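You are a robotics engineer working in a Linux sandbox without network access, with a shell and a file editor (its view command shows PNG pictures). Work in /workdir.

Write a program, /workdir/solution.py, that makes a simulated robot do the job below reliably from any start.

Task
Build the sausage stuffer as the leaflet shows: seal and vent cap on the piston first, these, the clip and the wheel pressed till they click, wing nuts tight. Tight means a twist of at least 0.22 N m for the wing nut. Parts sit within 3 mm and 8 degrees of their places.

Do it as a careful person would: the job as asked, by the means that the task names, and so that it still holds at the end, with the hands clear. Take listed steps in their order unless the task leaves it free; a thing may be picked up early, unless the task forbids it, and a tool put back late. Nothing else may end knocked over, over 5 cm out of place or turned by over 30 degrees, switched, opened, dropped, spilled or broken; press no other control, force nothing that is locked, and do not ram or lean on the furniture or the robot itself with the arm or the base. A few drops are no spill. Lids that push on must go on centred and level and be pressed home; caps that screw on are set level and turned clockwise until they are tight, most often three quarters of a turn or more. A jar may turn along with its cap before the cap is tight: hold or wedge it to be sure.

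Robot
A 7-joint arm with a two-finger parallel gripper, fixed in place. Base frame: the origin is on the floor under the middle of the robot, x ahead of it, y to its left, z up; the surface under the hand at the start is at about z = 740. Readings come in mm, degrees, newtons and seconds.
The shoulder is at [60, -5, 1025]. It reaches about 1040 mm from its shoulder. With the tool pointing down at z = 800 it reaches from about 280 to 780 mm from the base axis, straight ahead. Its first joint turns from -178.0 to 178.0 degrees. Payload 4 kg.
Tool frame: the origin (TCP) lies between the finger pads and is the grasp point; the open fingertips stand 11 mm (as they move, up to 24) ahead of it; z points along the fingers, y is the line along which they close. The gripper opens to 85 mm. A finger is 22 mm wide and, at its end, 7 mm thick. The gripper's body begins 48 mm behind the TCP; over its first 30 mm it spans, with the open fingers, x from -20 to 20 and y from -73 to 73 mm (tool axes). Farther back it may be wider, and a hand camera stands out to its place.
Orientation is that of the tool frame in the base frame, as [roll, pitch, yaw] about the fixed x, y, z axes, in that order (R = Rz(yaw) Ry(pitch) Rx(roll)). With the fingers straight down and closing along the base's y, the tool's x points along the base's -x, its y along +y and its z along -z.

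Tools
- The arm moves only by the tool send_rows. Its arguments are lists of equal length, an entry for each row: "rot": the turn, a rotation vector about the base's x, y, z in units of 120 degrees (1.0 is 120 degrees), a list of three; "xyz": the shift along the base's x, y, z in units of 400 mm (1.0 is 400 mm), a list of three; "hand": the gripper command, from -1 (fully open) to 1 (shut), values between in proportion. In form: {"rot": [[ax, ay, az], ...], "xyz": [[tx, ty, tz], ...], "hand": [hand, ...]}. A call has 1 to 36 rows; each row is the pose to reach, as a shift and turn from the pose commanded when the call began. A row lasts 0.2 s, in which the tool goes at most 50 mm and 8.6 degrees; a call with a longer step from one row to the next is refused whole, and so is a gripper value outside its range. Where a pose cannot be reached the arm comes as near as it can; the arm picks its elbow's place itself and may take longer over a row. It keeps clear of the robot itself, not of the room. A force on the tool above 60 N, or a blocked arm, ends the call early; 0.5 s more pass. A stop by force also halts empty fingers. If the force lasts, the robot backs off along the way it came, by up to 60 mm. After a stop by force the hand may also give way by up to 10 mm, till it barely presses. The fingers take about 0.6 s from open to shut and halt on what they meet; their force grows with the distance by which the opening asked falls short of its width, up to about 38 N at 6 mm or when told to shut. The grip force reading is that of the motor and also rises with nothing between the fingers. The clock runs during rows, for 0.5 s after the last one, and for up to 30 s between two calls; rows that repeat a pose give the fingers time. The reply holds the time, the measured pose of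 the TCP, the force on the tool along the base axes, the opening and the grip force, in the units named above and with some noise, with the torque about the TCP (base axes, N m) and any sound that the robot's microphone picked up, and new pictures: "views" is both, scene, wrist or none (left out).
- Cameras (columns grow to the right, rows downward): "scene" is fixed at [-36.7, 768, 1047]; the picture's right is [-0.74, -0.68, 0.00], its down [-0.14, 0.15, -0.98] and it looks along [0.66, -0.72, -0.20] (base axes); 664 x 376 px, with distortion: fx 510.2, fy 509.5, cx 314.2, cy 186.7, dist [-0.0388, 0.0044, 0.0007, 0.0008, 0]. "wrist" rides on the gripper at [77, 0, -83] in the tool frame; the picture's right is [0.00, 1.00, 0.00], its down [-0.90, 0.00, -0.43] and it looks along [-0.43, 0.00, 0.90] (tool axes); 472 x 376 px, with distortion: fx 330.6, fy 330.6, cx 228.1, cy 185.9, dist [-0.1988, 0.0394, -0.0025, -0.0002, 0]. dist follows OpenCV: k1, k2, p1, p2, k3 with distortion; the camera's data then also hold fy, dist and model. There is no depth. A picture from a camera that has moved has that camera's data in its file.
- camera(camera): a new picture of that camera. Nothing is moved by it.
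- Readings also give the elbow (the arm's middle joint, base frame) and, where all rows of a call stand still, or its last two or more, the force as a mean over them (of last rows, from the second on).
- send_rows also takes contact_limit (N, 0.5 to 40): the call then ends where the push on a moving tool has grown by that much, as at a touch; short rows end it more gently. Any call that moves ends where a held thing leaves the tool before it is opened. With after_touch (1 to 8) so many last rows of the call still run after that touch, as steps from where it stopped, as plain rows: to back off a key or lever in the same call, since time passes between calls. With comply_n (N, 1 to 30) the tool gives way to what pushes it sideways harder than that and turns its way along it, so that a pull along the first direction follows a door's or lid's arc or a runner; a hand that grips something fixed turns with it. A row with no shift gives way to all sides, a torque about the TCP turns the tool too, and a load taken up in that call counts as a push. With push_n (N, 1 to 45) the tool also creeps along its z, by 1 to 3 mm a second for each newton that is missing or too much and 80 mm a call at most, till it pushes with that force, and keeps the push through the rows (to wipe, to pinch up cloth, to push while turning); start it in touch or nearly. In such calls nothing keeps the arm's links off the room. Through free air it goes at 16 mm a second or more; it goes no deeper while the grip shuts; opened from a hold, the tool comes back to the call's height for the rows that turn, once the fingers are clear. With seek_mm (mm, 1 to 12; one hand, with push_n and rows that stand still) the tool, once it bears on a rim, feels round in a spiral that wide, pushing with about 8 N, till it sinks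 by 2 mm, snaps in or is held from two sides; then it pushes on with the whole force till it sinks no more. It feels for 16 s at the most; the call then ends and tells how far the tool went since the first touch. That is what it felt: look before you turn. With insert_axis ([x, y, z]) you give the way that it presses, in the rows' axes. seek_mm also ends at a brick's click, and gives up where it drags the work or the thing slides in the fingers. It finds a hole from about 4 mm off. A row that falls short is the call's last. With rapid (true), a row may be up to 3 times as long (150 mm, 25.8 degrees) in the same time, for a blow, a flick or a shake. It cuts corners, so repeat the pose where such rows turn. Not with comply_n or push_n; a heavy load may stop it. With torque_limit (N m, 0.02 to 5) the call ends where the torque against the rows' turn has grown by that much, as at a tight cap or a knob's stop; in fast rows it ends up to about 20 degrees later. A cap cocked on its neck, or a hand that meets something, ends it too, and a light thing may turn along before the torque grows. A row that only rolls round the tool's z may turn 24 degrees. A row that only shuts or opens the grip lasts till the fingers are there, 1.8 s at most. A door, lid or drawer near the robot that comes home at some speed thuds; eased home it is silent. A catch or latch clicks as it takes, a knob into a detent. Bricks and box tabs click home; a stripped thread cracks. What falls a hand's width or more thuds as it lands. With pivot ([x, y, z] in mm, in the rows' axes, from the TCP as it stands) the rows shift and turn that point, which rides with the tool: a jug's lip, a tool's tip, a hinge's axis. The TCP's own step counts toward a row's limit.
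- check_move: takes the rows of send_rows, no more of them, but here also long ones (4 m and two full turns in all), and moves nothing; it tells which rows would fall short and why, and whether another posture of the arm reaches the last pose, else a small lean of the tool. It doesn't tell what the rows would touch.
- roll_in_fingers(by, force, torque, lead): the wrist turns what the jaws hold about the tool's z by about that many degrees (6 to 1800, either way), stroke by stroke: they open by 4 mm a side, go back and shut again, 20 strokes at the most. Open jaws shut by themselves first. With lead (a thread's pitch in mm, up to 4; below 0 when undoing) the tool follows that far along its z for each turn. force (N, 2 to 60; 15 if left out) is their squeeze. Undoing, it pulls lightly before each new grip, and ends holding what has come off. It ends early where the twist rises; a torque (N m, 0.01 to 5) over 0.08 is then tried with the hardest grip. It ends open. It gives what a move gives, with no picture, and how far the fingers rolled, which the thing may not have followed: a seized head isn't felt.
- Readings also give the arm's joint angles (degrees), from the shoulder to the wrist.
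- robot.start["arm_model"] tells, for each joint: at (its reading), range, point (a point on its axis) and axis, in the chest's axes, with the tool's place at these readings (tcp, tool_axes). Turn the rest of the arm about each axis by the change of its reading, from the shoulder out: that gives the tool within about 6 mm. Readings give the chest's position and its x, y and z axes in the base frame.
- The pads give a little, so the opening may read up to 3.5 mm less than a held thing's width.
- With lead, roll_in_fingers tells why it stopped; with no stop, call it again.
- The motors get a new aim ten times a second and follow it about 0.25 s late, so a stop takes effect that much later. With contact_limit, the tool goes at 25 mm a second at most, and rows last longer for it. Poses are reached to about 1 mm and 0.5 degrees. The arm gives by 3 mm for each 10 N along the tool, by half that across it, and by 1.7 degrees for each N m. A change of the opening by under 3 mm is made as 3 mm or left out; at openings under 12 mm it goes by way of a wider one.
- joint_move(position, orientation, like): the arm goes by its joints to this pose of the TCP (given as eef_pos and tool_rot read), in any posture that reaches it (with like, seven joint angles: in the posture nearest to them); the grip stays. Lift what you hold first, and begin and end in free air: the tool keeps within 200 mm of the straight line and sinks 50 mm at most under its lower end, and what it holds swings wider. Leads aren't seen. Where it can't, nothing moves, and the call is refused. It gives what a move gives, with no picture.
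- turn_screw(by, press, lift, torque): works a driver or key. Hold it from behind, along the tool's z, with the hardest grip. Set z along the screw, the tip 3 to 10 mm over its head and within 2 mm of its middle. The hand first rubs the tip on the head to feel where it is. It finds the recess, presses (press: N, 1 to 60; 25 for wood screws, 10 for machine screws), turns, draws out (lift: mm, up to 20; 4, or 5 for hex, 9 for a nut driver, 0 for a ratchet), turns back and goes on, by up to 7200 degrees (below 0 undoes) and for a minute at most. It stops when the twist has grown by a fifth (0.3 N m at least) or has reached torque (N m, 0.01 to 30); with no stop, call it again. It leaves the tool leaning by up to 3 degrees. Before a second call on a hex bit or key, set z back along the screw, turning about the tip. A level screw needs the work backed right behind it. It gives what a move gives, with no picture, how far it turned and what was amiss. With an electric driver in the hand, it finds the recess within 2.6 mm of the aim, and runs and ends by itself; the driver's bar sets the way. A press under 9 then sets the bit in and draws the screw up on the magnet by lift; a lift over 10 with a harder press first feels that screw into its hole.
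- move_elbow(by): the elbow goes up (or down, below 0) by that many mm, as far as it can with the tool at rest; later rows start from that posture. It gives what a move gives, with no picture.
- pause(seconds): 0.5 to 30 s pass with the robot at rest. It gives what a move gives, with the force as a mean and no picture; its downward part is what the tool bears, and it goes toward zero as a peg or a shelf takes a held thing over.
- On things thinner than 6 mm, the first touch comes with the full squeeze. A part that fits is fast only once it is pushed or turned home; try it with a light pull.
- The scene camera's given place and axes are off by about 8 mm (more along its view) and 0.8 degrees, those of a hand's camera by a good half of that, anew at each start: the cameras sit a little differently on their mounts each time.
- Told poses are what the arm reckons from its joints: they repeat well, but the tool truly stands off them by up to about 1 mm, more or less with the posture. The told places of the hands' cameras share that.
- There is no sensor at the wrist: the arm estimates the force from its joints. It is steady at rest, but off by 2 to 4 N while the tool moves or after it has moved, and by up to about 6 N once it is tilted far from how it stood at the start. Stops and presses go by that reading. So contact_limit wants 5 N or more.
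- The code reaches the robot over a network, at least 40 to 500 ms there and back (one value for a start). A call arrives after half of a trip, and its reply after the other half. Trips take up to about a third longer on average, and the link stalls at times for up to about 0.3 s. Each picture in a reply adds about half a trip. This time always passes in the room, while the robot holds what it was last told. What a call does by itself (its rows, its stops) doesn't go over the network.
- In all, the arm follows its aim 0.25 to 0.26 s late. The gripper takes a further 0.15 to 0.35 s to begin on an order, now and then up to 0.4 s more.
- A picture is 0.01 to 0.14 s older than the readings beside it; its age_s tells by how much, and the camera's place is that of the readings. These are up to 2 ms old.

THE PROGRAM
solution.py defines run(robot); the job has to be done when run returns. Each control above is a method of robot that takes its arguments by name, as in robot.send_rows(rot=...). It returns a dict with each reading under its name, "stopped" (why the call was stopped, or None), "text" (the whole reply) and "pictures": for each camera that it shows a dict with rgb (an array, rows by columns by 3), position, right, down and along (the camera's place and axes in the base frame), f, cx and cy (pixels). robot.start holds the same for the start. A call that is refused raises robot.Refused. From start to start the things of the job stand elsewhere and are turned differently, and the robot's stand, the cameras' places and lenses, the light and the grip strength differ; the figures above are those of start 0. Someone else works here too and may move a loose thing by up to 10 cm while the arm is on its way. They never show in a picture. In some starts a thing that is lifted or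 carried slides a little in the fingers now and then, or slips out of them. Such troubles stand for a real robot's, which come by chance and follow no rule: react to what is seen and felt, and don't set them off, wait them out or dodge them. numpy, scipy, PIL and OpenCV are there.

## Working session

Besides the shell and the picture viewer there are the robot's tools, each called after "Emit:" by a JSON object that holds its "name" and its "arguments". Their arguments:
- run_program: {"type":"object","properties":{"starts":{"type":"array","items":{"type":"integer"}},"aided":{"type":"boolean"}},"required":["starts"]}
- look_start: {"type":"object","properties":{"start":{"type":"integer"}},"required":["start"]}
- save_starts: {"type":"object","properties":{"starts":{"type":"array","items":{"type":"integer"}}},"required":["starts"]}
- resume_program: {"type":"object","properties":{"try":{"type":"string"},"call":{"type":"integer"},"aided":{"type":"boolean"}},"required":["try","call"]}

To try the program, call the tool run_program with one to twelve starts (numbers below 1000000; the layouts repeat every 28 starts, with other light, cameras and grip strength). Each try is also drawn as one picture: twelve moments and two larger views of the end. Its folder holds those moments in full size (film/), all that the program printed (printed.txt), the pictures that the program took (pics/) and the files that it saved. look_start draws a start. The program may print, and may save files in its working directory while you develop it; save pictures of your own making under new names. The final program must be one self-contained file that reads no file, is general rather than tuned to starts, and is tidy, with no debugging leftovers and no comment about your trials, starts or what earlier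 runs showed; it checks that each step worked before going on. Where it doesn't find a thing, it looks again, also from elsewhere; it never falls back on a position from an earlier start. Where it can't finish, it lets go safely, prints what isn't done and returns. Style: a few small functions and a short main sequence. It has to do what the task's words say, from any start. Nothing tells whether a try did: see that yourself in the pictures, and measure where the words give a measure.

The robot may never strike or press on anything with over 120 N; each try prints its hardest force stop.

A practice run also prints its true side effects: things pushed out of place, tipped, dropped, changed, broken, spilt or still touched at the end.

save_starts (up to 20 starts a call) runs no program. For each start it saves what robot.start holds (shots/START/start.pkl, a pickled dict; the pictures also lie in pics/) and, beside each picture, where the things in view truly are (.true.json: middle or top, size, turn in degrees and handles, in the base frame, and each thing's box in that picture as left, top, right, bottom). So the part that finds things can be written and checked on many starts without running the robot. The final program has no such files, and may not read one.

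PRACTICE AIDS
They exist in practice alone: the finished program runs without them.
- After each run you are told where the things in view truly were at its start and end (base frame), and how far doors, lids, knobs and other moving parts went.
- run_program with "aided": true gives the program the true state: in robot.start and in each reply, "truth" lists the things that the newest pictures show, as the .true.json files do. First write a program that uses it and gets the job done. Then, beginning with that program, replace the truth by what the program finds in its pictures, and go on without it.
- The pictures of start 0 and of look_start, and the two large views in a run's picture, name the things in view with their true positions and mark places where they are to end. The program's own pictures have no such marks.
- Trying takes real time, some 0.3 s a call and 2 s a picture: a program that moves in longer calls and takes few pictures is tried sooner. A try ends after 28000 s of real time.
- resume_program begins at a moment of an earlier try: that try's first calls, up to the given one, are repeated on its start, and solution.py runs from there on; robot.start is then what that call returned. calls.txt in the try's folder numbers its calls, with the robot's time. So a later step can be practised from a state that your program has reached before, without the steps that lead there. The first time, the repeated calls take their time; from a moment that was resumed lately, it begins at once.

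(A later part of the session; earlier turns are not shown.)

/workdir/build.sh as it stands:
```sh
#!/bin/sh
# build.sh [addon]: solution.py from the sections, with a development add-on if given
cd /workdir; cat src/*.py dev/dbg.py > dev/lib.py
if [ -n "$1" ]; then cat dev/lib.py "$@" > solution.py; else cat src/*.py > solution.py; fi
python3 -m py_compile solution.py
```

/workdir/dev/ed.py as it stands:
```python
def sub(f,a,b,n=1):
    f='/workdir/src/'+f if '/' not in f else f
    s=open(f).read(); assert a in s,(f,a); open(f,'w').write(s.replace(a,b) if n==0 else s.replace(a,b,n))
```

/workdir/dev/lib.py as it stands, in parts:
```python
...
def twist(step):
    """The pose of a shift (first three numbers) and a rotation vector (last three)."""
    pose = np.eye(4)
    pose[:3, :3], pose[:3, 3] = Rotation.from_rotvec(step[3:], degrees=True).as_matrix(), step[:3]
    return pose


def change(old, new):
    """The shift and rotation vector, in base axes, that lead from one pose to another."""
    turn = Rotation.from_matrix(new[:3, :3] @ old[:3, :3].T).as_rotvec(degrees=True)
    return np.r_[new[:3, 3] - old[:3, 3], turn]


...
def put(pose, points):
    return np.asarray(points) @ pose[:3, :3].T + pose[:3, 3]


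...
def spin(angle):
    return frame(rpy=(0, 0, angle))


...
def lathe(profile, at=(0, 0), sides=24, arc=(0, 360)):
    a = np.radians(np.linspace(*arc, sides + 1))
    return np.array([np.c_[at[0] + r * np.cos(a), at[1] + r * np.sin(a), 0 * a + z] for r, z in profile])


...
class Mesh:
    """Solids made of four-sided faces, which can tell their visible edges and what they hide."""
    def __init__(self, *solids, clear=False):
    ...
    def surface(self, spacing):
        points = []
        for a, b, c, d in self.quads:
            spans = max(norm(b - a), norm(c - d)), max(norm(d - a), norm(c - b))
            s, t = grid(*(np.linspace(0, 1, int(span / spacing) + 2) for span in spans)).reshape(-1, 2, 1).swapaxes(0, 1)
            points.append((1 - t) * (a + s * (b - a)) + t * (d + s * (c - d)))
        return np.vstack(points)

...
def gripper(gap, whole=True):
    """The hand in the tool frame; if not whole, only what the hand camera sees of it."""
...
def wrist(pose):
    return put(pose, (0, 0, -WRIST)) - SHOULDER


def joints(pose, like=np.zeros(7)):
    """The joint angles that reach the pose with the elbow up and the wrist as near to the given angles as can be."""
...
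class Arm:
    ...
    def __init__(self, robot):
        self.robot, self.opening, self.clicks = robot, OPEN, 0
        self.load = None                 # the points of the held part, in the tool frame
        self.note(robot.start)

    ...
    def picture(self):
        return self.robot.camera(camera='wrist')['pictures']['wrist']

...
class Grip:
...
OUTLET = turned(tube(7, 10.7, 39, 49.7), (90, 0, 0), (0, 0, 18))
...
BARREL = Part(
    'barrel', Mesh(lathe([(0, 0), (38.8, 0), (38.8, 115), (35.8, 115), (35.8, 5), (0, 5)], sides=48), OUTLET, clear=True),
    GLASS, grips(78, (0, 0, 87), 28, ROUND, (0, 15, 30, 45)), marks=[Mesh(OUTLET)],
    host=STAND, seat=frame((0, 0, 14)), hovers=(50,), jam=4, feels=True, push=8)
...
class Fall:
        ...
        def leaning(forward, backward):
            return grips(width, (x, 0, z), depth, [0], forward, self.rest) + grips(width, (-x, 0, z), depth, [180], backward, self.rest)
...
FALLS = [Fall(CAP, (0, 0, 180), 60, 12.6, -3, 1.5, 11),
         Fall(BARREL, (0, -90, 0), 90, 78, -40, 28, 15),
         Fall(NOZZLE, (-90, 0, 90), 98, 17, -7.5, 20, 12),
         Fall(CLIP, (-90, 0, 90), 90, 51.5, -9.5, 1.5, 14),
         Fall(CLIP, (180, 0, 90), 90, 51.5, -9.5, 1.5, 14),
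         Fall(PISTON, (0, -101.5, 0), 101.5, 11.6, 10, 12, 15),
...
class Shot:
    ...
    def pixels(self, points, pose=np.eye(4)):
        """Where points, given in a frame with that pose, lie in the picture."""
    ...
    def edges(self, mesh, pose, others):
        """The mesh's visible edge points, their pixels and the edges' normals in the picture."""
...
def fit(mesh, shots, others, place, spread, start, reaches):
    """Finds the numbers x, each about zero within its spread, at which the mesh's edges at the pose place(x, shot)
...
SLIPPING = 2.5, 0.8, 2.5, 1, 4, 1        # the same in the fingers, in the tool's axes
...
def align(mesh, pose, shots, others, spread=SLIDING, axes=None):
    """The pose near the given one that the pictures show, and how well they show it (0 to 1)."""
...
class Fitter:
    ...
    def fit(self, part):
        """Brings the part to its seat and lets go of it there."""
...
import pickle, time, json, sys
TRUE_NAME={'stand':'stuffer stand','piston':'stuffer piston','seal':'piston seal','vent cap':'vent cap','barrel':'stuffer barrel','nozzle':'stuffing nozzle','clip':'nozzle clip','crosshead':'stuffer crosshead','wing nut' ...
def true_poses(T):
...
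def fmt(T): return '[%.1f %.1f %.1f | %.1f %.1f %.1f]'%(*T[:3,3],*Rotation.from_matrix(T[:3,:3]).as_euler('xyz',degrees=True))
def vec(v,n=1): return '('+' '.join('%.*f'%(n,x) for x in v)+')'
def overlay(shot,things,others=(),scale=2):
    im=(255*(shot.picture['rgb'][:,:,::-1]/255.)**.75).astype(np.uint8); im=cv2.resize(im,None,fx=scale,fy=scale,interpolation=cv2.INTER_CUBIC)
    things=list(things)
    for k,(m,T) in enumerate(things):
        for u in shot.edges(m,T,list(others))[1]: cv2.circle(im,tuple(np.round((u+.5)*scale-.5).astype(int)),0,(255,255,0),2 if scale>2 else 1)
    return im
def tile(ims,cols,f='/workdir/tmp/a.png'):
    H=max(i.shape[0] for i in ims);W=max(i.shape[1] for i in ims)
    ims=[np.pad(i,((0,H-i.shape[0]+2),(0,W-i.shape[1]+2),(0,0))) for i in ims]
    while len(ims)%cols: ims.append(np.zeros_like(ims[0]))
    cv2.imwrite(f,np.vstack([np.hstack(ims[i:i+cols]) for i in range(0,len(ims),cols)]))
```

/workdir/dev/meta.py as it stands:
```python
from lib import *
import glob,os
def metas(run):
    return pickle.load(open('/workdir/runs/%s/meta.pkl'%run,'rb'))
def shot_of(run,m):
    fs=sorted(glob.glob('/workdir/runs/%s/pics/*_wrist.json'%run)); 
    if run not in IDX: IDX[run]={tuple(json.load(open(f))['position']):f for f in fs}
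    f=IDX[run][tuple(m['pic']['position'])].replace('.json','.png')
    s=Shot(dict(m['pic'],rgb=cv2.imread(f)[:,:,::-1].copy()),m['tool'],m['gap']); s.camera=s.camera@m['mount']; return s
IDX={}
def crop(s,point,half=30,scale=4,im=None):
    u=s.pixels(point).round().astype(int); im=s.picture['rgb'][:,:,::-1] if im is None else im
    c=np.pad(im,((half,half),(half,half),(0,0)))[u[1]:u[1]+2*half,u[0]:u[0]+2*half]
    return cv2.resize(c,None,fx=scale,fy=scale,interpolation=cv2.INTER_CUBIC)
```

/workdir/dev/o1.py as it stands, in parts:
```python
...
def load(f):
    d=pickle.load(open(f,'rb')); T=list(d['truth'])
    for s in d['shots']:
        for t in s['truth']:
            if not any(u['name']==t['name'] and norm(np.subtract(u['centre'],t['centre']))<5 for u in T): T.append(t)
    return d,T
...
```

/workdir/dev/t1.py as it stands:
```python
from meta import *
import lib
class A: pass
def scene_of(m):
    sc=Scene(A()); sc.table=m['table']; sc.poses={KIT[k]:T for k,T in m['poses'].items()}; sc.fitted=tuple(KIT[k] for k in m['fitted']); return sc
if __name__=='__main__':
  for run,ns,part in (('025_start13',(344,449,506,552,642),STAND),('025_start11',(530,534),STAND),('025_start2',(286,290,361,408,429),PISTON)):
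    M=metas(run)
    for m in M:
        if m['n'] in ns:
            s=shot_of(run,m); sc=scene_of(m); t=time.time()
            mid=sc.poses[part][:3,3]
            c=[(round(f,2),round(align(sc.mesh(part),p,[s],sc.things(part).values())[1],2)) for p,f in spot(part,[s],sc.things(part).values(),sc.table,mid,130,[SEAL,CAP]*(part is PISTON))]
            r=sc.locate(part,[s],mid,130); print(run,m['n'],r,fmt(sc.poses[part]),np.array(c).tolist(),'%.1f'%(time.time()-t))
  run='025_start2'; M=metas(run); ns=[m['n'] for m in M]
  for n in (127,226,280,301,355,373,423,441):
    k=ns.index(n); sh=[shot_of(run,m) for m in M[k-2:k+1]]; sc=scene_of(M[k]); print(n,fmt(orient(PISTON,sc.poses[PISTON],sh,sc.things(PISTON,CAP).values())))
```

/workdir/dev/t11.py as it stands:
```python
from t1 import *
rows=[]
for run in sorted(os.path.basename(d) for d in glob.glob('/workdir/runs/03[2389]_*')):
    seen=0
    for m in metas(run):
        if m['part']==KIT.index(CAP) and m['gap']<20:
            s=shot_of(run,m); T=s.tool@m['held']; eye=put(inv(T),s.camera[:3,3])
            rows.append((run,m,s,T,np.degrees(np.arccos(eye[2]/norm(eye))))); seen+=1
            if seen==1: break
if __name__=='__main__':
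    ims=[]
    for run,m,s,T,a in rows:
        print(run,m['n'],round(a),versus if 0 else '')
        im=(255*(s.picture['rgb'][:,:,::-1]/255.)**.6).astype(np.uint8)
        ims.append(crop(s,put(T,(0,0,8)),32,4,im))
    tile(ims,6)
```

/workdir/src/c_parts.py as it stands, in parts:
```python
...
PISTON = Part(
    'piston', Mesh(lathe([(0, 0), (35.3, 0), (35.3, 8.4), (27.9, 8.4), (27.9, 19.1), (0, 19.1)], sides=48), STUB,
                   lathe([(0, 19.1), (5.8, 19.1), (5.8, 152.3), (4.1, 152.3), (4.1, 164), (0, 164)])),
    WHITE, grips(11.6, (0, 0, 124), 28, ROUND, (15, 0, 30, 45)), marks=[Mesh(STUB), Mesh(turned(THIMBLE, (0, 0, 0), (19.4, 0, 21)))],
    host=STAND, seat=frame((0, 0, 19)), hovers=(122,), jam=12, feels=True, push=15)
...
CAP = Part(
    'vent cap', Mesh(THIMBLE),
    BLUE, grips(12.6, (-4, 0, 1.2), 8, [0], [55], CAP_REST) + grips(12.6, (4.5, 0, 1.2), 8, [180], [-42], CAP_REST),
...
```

View /workdir/tmp/a.png

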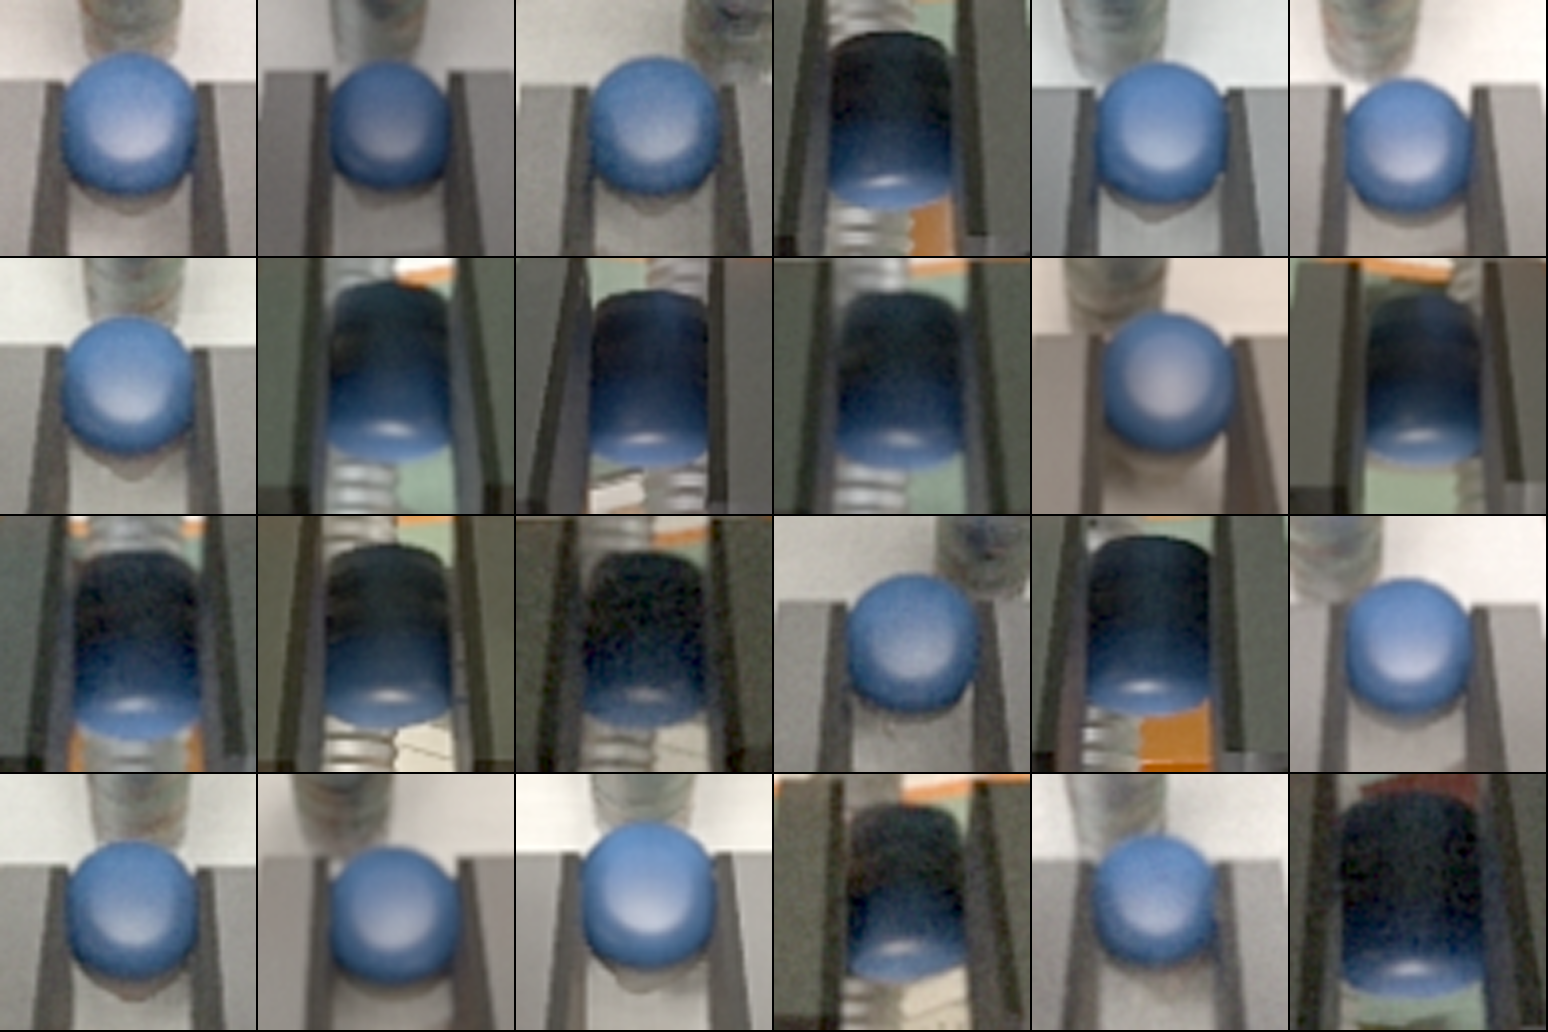

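```bash
cd /workdir/dev; export OMP_NUM_THREADS=1 OPENBLAS_NUM_THREADS=1; cat > t12.py <<'E'
from t11 import *
def test(prof,verbose=False):
    mesh=Mesh(lathe(prof)); res={0:[],1:[]}
    for run,m,s,T,a in rows:
        p,mm=align(mesh,T,[s],[],SLIPPING,s.tool); pts,px,_=s.edges(mesh,T,[])
        d=norm(s.pixels(pts,p)-px,axis=1).mean(); t=[t for t in m['truth'] if t['name']=='vent cap']
        e=(put(p,(0,0,8))-t[0]['centre'])@s.tool[:3,:3] if t else np.full(3,np.nan); e0=(put(T,(0,0,8))-t[0]['centre'])@s.tool[:3,:3] if t else np.full(3,np.nan)
        res[int(a>40)].append([mm,d,*change(m['held'],inv(s.tool)@p)[[0,1,2,4]],*e,*e0])
        if verbose: print(run,round(a),vec(res[int(a>40)][-1],2))
    print(prof[2:]); 
    for k in res: r=np.array(res[k]); print('   ',k,'min m %.2f'%r[:,0].min(),'mean',vec(np.nanmean(r,0),2),'sd',vec(np.nanstd(r,0)[6:],1))
if __name__=='__main__':
  H=[(0,10),(3.2,10),(3.2,0)]
  for p in [[(6.3,0),(6.3,15),(5.3,16),(0,16)],
          [(6.3,0),(6.3,13),(5.8,14.7),(4.5,15.7),(0,16)],
          [(5.7,0),(6.3,13),(5.8,14.7),(4.5,15.7),(0,16)],
          [(5.7,0),(6.3,14),(5.9,15.2),(4.9,15.8),(0,16)],
          [(5.3,0),(6.3,14),(5.9,15.2),(4.9,15.8),(0,16)],
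          [(5.3,0),(5.3,4),(6.3,6),(6.3,14),(5.9,15.2),(4.9,15.8),(0,16)],
          [(5.,0),(6.3,4),(6.3,14),(5.9,15.2),(4.9,15.8),(0,16)],
          [(5.5,0),(6.3,4),(6.3,13.5),(5.9,14.7),(4.9,15.4),(0,16)]]: test(H+p)
E
python3 t12.py; python3 -c "
import json,glob
for t in json.load(open(glob.glob('/workdir/shots/0/pics/*wrist.true.json')[0])):
    if 'cap' in str(t.get('name','')) : print(t)" 2>&1 | cut -c1-400
```

```text
[(3.2, 0), (6.3, 0), (6.3, 15), (5.3, 16), (0, 16)]
    0 min m 0.41 mean (0.46 2.42 -0.80 -0.01 -0.29 -0.16 0.14 0.01 -0.27 0.92 0.03 0.00) sd (0.5 0.6 0.7 0.8 0.4 0.8)
    1 min m 0.47 mean (0.56 2.32 0.01 -0.24 1.04 0.06 -0.49 -0.27 1.63 -0.49 -0.04 0.58) sd (0.6 1.0 1.0 0.6 0.7 0.9)
[(3.2, 0), (6.3, 0), (6.3, 13), (5.8, 14.7), (4.5, 15.7), (0, 16)]
    0 min m 0.47 mean (0.56 2.11 -0.74 0.04 -0.23 -0.46 0.23 0.06 -0.18 0.92 0.03 0.00) sd (0.4 0.5 0.7 0.8 0.4 0.8)
    1 min m 0.57 mean (0.65 1.86 -0.07 -0.24 0.70 0.10 -0.58 -0.26 1.29 -0.49 -0.04 0.58) sd (0.6 1.0 0.8 0.6 0.7 0.9)
[(3.2, 0), (5.7, 0), (6.3, 13), (5.8, 14.7), (4.5, 15.7), (0, 16)]
    0 min m 0.43 mean (0.49 2.34 -0.85 -0.01 -0.35 -1.00 0.16 0.01 -0.24 0.92 0.03 0.00) sd (0.4 0.5 0.7 0.8 0.4 0.8)
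    1 min m 0.63 mean (0.70 1.90 0.55 -0.18 0.14 0.29 0.03 -0.21 0.75 -0.49 -0.04 0.58) sd (0.6 0.9 0.6 0.6 0.7 0.9)
[(3.2, 0), (5.7, 0), (6.3, 14), (5.9, 15.2), (4.9, 15.8), (0, 16)]
    0 min m 0.55 mean (0.59 3.07 -0.78 -0.03 -0.99 -0.83 0.22 -0.00 -0.91 0.92 0.03 0.00) sd (0.4 0.6 0.8 0.8 0.4 0.8)
    1 min m 0.56 mean (0.66 2.22 0.21 -0.17 0.84 -0.30 -0.25 -0.20 1.39 -0.49 -0.04 0.58) sd (0.6 0.9 0.6 0.6 0.7 0.9)
[(3.2, 0), (5.3, 0), (6.3, 14), (5.9, 15.2), (4.9, 15.8), (0, 16)]
    0 min m 0.53 mean (0.59 2.93 -0.59 -0.04 -0.67 0.45 0.28 -0.01 -0.72 0.92 0.03 0.00) sd (0.4 0.6 0.8 0.8 0.4 0.8)
    1 min m 0.54 mean (0.61 2.45 0.73 -0.15 0.40 0.06 0.23 -0.19 0.99 -0.49 -0.04 0.58) sd (0.6 0.9 0.6 0.6 0.7 0.9)
[(3.2, 0), (5.3, 0), (5.3, 4), (6.3, 6), (6.3, 14), (5.9, 15.2), (4.9, 15.8), (0, 16)]
    0 min m 0.49 mean (0.57 2.90 -0.69 -0.03 -0.67 0.13 0.22 -0.00 -0.68 0.92 0.03 0.00) sd (0.3 0.5 0.7 0.8 0.4 0.8)
    1 min m 0.55 mean (0.61 2.52 0.48 -0.18 0.69 -0.08 -0.00 -0.21 1.27 -0.49 -0.04 0.58) sd (0.6 0.9 0.5 0.6 0.7 0.9)
[(3.2, 0), (5.0, 0), (6.3, 4), (6.3, 14), (5.9, 15.2), (4.9, 15.8), (0, 16)]
    0 min m 0.51 mean (0.59 3.04 -0.71 -0.02 -0.97 -0.51 0.26 0.00 -0.92 0.92 0.03 0.00) sd (0.4 0.5 0.6 0.8 0.4 0.8)
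    1 min m 0.55 mean (0.65 2.70 0.68 -0.22 0.56 -0.01 0.19 -0.25 1.14 -0.49 -0.04 0.58) sd (0.7 1.0 0.5 0.6 0.7 0.9)
[(3.2, 0), (5.5, 0), (6.3, 4), (6.3, 13.5), (5.9, 14.7), (4.9, 15.4), (0, 16)]
    0 min m 0.43 mean (0.52 2.56 -0.87 -0.05 -0.49 -0.84 0.13 -0.02 -0.40 0.92 0.03 0.00) sd (0.5 0.5 0.8 0.8 0.4 0.8)
    1 min m 0.56 mean (0.68 2.03 0.59 -0.22 0.12 0.07 0.09 -0.25 0.70 -0.49 -0.04 0.58) sd (0.7 1.0 0.6 0.6 0.7 0.9)
Traceback (most recent call last):
  File "<string>", line 4, in <module>
    if 'cap' in str(t.get('name','')) : print(t)
                    ^^^^^
AttributeError: 'str' object has no attribute 'get'
```

```bash
cd /workdir/dev; export OMP_NUM_THREADS=1 OPENBLAS_NUM_THREADS=1; cat > t13.py <<'E'
from t11 import *
print([t for t in rows[0][1]['truth'] if t['name']=='vent cap'])
P=[]
mesh=Mesh(lathe([(0,10),(3.2,10),(3.2,0),(5.7,0),(6.3,13),(5.8,14.7),(4.5,15.7),(0,16)]))
for run,m,s,T,a in rows:
    P.append(align(mesh,T,[s],[],SLIPPING,s.tool)[0])
def prof(v):
    r0,r1,z1,r2,z2,r3,z3,r4,z4=v
    return [(0,10),(3.2,10),(3.2,0),(r0,0),(r1,z1),(r2,z2),(r3,z3),(r4,z4),(0,16)]
def score(v):
    mesh=Mesh(lathe(prof(v),sides=32)); out=[]
    for (run,m,s,T,a),p in zip(rows,P):
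        ax=s.tool
        out.append(fit(mesh,[s],[],lambda x,shot=None:ax@twist(x)@inv(ax)@p,(1,.5,1,.5,1.5,.5),np.zeros(6),(3,2))[1])
    return np.mean(out)
v=np.array([5.7,6.1,7,6.3,13,5.8,14.7,4.5,15.7]); st=np.array([.3,.2,2,.2,.6,.3,.3,.5,.15]); best=score(v)
for it in range(5):
    for k in range(9):
        for sg in (1,-1):
            w=v.copy(); w[k]+=sg*st[k]
            if w[8]>16: continue
            sc=score(w)
            if sc>best: best,v=sc,w; break
    print(round(best,3),v.round(2)); st*=.75
E
time python3 t13.py
```

```text
[{'name': 'vent cap', 'centre': [659.0, 114.0, 791.0], 'size': [13.0, 13.0, 16.0], 'yaw': 161.0, 'tilt': 2, 'foot_top_z': [783.0, 799.0]}]
0.614 [ 6.   6.1  9.   6.3 13.6  6.1 14.7  4.  15.7]
0.637 [ 5.78  6.25 10.5   6.45 13.6   6.1  14.48  4.   15.7 ]
0.639 [ 5.78  6.36 10.5   6.45 13.6   6.1  14.48  4.   15.7 ]
0.639 [ 5.78  6.36 10.5   6.45 13.6   6.1  14.48  4.   15.7 ]
0.639 [ 5.78  6.36 10.5   6.45 13.6   6.1  14.48  4.   15.7 ]
real	0m9.598s
user	0m9.252s
sys	0m0.119s
```

```bash
cd /workdir/dev; export OMP_NUM_THREADS=1 OPENBLAS_NUM_THREADS=1; cat > t14.py <<'E'
from t1 import *
run='039_start19'; M=metas(run); ns=[m['n'] for m in M]; ims=[]
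for n in (147,251):
    k=ns.index(n); sh=[shot_of(run,m) for m in M[k-2:k+1]]; sc=scene_of(M[k+1]); T=sc.poses[PISTON]
    t=[t for t in M[k]['truth'] if t['name']=='stuffer piston'][0]; print(t['centre'],t['yaw'],fmt(T))
    for s,m in zip(sh,M[k-2:k+1]):
        p,mm=align(sc.mesh(PISTON),T,[s],[],(3,3,0,0,0,.5)); print(fmt(s.tool),vec(change(T,p)),'%.2f'%mm,vec(joints(s.tool)),s.picture.get('age_s'))
        im=overlay(s,[(sc.mesh(PISTON),T)],scale=4); u=(s.pixels(put(T,(0,0,15)))*4).astype(int)
        ims.append(np.pad(im,((250,250),(250,250),(0,0)))[u[1]:u[1]+500,u[0]:u[0]+500])
tile(ims,3)
E
python3 t14.py
```

```text
[575.0, 26.0, 822.0] -56.0 [576.0 28.1 740.0 | 0.0 0.0 -42.1]
[538.7 25.0 882.8 | 180.0 -29.9 3.1] (0.2 -0.5 0.0 0.0 0.0 -0.0) 0.71 (2.9 21.7 0.0 125.7 -1.7 2.7 1.8) 0.066
[631.3 30.4 883.3 | -179.7 10.2 3.1] (-0.1 0.2 0.0 0.0 0.0 -0.0) 0.74 (2.9 51.4 0.0 57.1 -0.3 81.7 0.2) 0.076
[494.0 57.1 864.6 | -142.8 -21.0 -101.9] (0.2 -2.9 0.0 0.0 0.0 0.0) 0.69 (34.1 30.3 0.0 128.7 -96.0 -39.5 -25.4) 0.068
[581.0, -52.0, 822.0] 92.0 [581.7 -51.9 740.0 | 0.0 0.0 88.1]
[549.9 -25.1 884.4 | -176.4 -28.8 -52.6] (0.3 -0.0 0.0 0.0 0.0 -0.0) 0.66 (12.0 27.4 0.0 113.3 49.4 32.5 -104.5) 0.093
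[636.8 -57.1 883.0 | 180.0 10.2 -5.4] (0.0 1.3 0.0 0.0 0.0 0.0) 0.76 (-5.6 52.6 0.0 54.7 0.0 83.0 0.2) 0.089
[505.1 -10.2 864.4 | -143.0 -20.6 -110.9] (-0.0 -1.7 0.0 0.0 0.0 0.0) 0.70 (24.5 30.6 0.0 127.4 -96.7 -39.1 -23.9) 0.088
```

View /workdir/tmp/a.png

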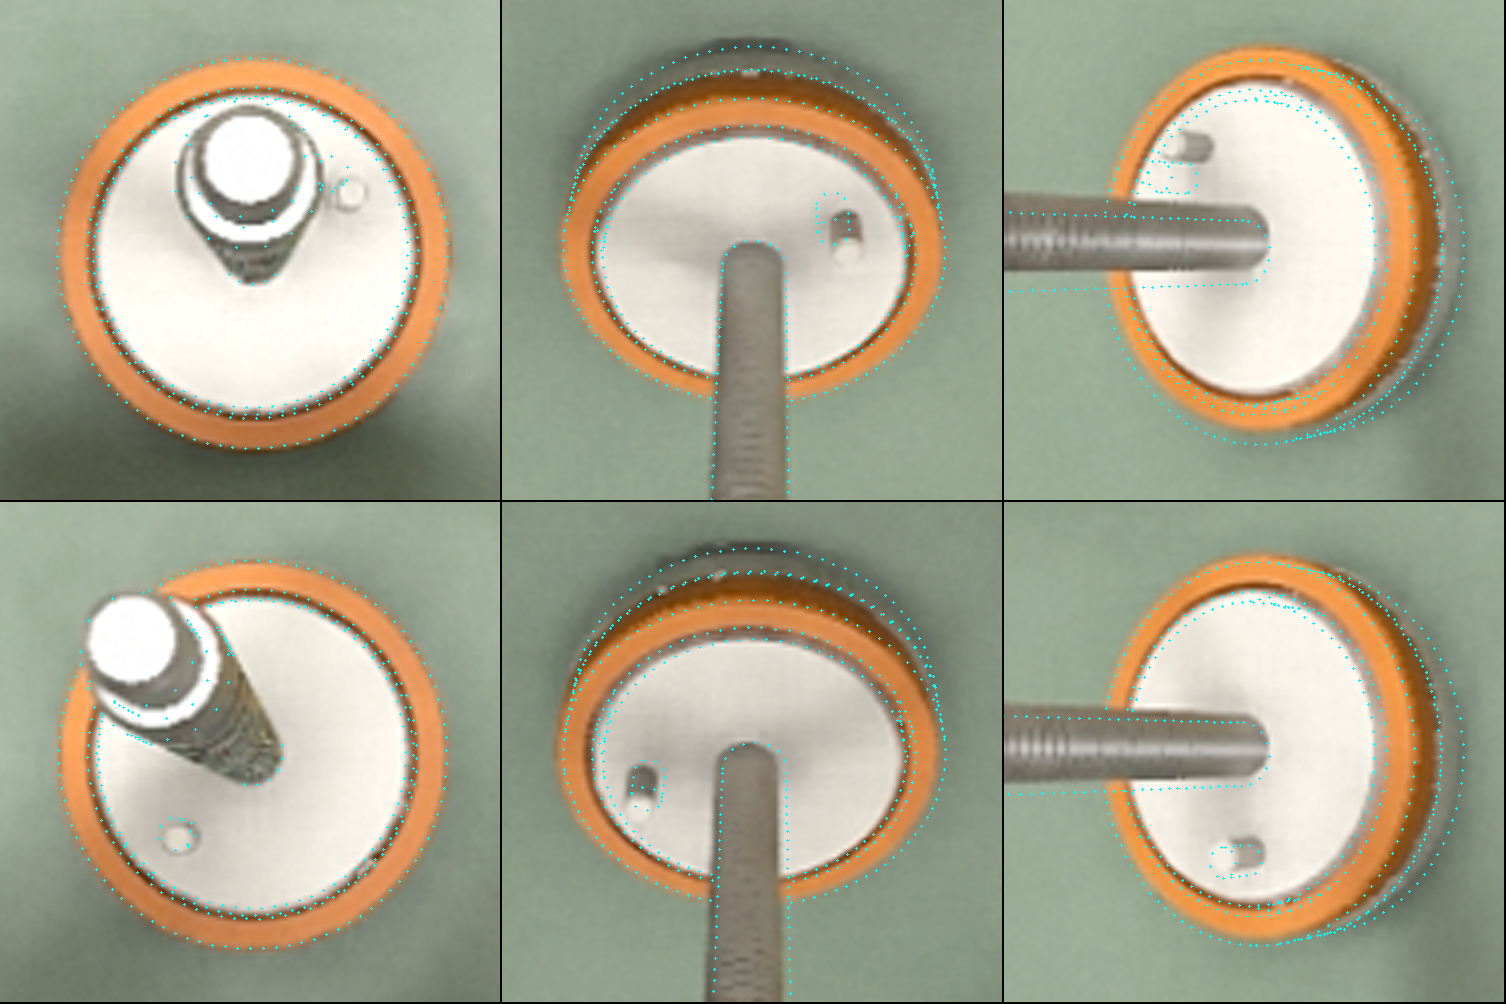

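```bash
cd /workdir/dev; cat ed.py; cat > /tmp/e.py <<'E'
from ed import sub
sub('c_parts',"(3.2, 0), (6.3, 0), (6.3, 15), (5.3, 16), (0, 16)])","(3.2, 0), (5.8, 0), (6.4, 13.4), (5.8, 14.7), (4.3, 15.6), (0, 16)])")
sub('c_parts','''    def __init__(self, part, rpy, turn, width, x, z, depth):
''','''    def __init__(self, part, rpy, turn, width, x, z, depth, rolls=(0,)):
''')
sub('c_parts','''        self.holds, self.turns = leaning((0, 20), (0, -20)), leaning([max(turn / 2, turn - 45)], [-min(turn / 2, 45)])
''','''        self.turns = leaning([max(turn / 2, turn - 45)], [-min(turn / 2, 45)])
        self.holds = [Grip(spin(roll) @ grip.pose, width, grip.cost + abs(roll) / 40) for roll in rolls
                      for grip in leaning(*[(0, 15, -15, 30, -30, 45, -45)] * 2) if clears(grip, part)]
''')
sub('c_parts','''class Fall:
''','''def clears(grip, part):
    """Tells whether the hand's body keeps off the part in that grip."""
    x, _, z = put(inv(grip.pose), part.mesh.surface(3)).T
    return not ((z < -42) & (abs(x) < 26) | (z < -74) & (abs(x - 18) < 86)).any()


class Fall:
''')
sub('c_parts',"Fall(BARREL, (0, -90, 0), 90, 78, -40, 28, 15),","Fall(BARREL, (0, -90, 0), 90, 78, -40, 28, 15, (0, 20, -20)),\n         Fall(BARREL, (0, 180, 145), 90, 78, -5, 87, 28),")
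sub('c_parts',"Fall(PISTON, (0, -101.5, 0), 101.5, 11.6, 10, 12, 15),","Fall(PISTON, (0, -101.5, 0), 101.5, 11.6, 10, 12, 15, (0, 20, -20)),")
E
PYTHONPATH=. python3 /tmp/e.py; cd ..; ./build.sh dev/log.py; cd dev; python3 -c "
from lib import *
for f in FALLS:
    print(f.part.name,len(f.holds),[clears(g,f.part) for g in f.turns],[int(round(np.degrees(np.arcsin((f.rest@g.pose)[0,2])))) for g in f.holds[:14]],'low onto %.1f'%min(put(f.onto@g.pose,gripper(round(min(85,g.width+16))).corners)[:,2].min() for g in f.turns), vec(put(f.onto,[(0,0,0)])[0]))
f=FALLS[2]; print(put(f.rest,(0,-49,18)),put(f.onto,(0,-49,18)))
for g in f.turns: print(put(inv(g.pose),OUTLET.reshape(-1,3)).min(0),put(inv(g.pose),OUTLET.reshape(-1,3)).max(0))
"
```

```text
def sub(f,a,b,n=1):
    f='/workdir/src/'+f if '/' not in f else f
    s=open(f).read(); assert a in s,(f,a); open(f,'w').write(s.replace(a,b) if n==0 else s.replace(a,b,n))Traceback (most recent call last):
  File "/tmp/e.py", line 2, in <module>
    sub('c_parts',"(3.2, 0), (6.3, 0), (6.3, 15), (5.3, 16), (0, 16)])","(3.2, 0), (5.8, 0), (6.4, 13.4), (5.8, 14.7), (4.3, 15.6), (0, 16)])")
    ~~~^^^^^^^^^^^^^^^^^^^^^^^^^^^^^^^^^^^^^^^^^^^^^^^^^^^^^^^^^^^^^^^^^^^^^^^^^^^^^^^^^^^^^^^^^^^^^^^^^^^^^^^^^^^^^^^^^^^^^^^^^^^^^^^^^^^^^^^^
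  File "/workdir/dev/ed.py", line 3, in sub
    s=open(f).read(); assert a in s,(f,a); open(f,'w').write(s.replace(a,b) if n==0 else s.replace(a,b,n))
      ~~~~^^^
FileNotFoundError: [Errno 2] No such file or directory: '/workdir/src/c_parts'
Traceback (most recent call last):
  File "<string>", line 4, in <module>
    print(f.part.name,len(f.holds),[clears(g,f.part) for g in f.turns],[int(round(np.degrees(np.arcsin((f.rest@g.pose)[0,2])))) for g in f.holds[:14]],'low onto %.1f'%min(put(f.onto@g.pose,gripper(round(min(85,g.width+16))).corners)[:,2].min() for g in f.turns), vec(put(f.onto,[(0,0,0)])[0]))
                                    ^^^^^^
NameError: name 'clears' is not defined
```

```bash
cd /workdir/dev; cat > ed.py <<'E'
def sub(f,a,b,n=1):
    f='/workdir/src/'+f if '/' not in f else f
    f+='' if f.endswith('.py') else '.py'
    s=open(f).read(); assert a in s,(f,a); open(f,'w').write(s.replace(a,b) if n==0 else s.replace(a,b,n))
E
PYTHONPATH=. python3 /tmp/e.py; cd ..; ./build.sh dev/log.py; cd dev; cat > t15.py <<'E'
from lib import *
for f in FALLS:
    print(f.part.name,len(f.holds),[clears(g,f.part) for g in f.turns],[int(round(np.degrees(np.arcsin((f.rest@g.pose)[0,2])))) for g in f.holds[:14]],'low onto %.1f'%min(put(f.onto@g.pose,gripper(round(min(85,g.width+16))).corners)[:,2].min() for g in f.turns), vec(put(f.onto,[(0,0,0)])[0]))
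f=FALLS[2]; print(put(f.rest,(0,-49,18)),put(f.onto,(0,-49,18)))
for g in f.turns: print(put(inv(g.pose),OUTLET.reshape(-1,3)).min(0),put(inv(g.pose),OUTLET.reshape(-1,3)).max(0))
E
python3 t15.py
```

```text
vent cap 14 [True, True] [0, 15, -15, 30, -30, 45, -45, 0, -15, 15, -30, 30, -45, 45] low onto 1.5 (-6.4 0.0 5.0)
barrel 30 [True, True] [0, 15, -15, 30, 45, 0, -15, 15, 30, 45, 0, 15, -15, 30] low onto 83.6 (0.0 5.5 0.0)
barrel 14 [True, True] [0, 15, -15, 30, -30, 45, -45, 0, -15, 15, -30, 30, -45, 45] low onto 26.2 (57.5 -4.0 38.8)
nozzle 14 [True, True] [0, 15, -15, 30, -30, 45, -45, 0, -15, 15, -30, 30, -45, 45] low onto 4.0 (-33.1 0.0 16.4)
clip 14 [True, True] [0, 15, -15, 30, -30, 45, -45, 0, -15, 15, -30, 30, -45, 45] low onto 4.5 (0.0 0.0 0.0)
clip 14 [True, True] [0, 15, -15, 30, -30, 45, -45, 0, -15, 15, -30, 30, -45, 45] low onto 4.2 (8.1 0.0 7.8)
piston 30 [True, True] [0, 15, -15, 30, 45, 0, -15, 15, 30, 45, -1, 14, -16, 29] low onto 51.2 (0.0 0.0 0.0)
crosshead 14 [True, True] [0, 15, -15, 30, -30, 45, -45, 0, -15, 15, -30, 30, -45, 45] low onto 20.7 (5.1 0.0 6.9)
crosshead 14 [True, True] [0, 15, -15, 30, -30, 45, -45, 0, -15, 15, -30, 30, -45, 45] low onto 57.6 (6.8 0.0 73.4)
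wing nut 14 [True, True] [0, 15, -15, 30, -30, 45, -45, 0, -15, 15, -30, 30, -45, 45] low onto 4.7 (1.9 -0.0 3.0)
wing nut 14 [True, True] [0, 15, -15, 30, -30, 45, -45, 0, -15, 15, -30, 30, -45, 45] low onto 4.7 (1.9 -0.0 3.0)
wheel 14 [True, True] [0, 15, -15, 30, -30, 45, -45, 0, -15, 15, -30, 30, -45, 45] low onto 10.1 (0.0 0.0 0.0)
wheel 14 [True, True] [0, 15, -15, 30, -30, 45, -45, 0, -15, 15, -30, 30, -45, 45] low onto 14.3 (13.5 0.0 25.4)
[28.10524538 36.09542343 97.        ] [39.5        36.09542343 10.65782562]
[  3.12774398 -42.80609773  13.63606241] [ 26.93237458 -21.76663512  37.44069301]
[-26.93237458  21.76663512  13.63606241] [-3.12774398 42.80609773 37.44069301]
```

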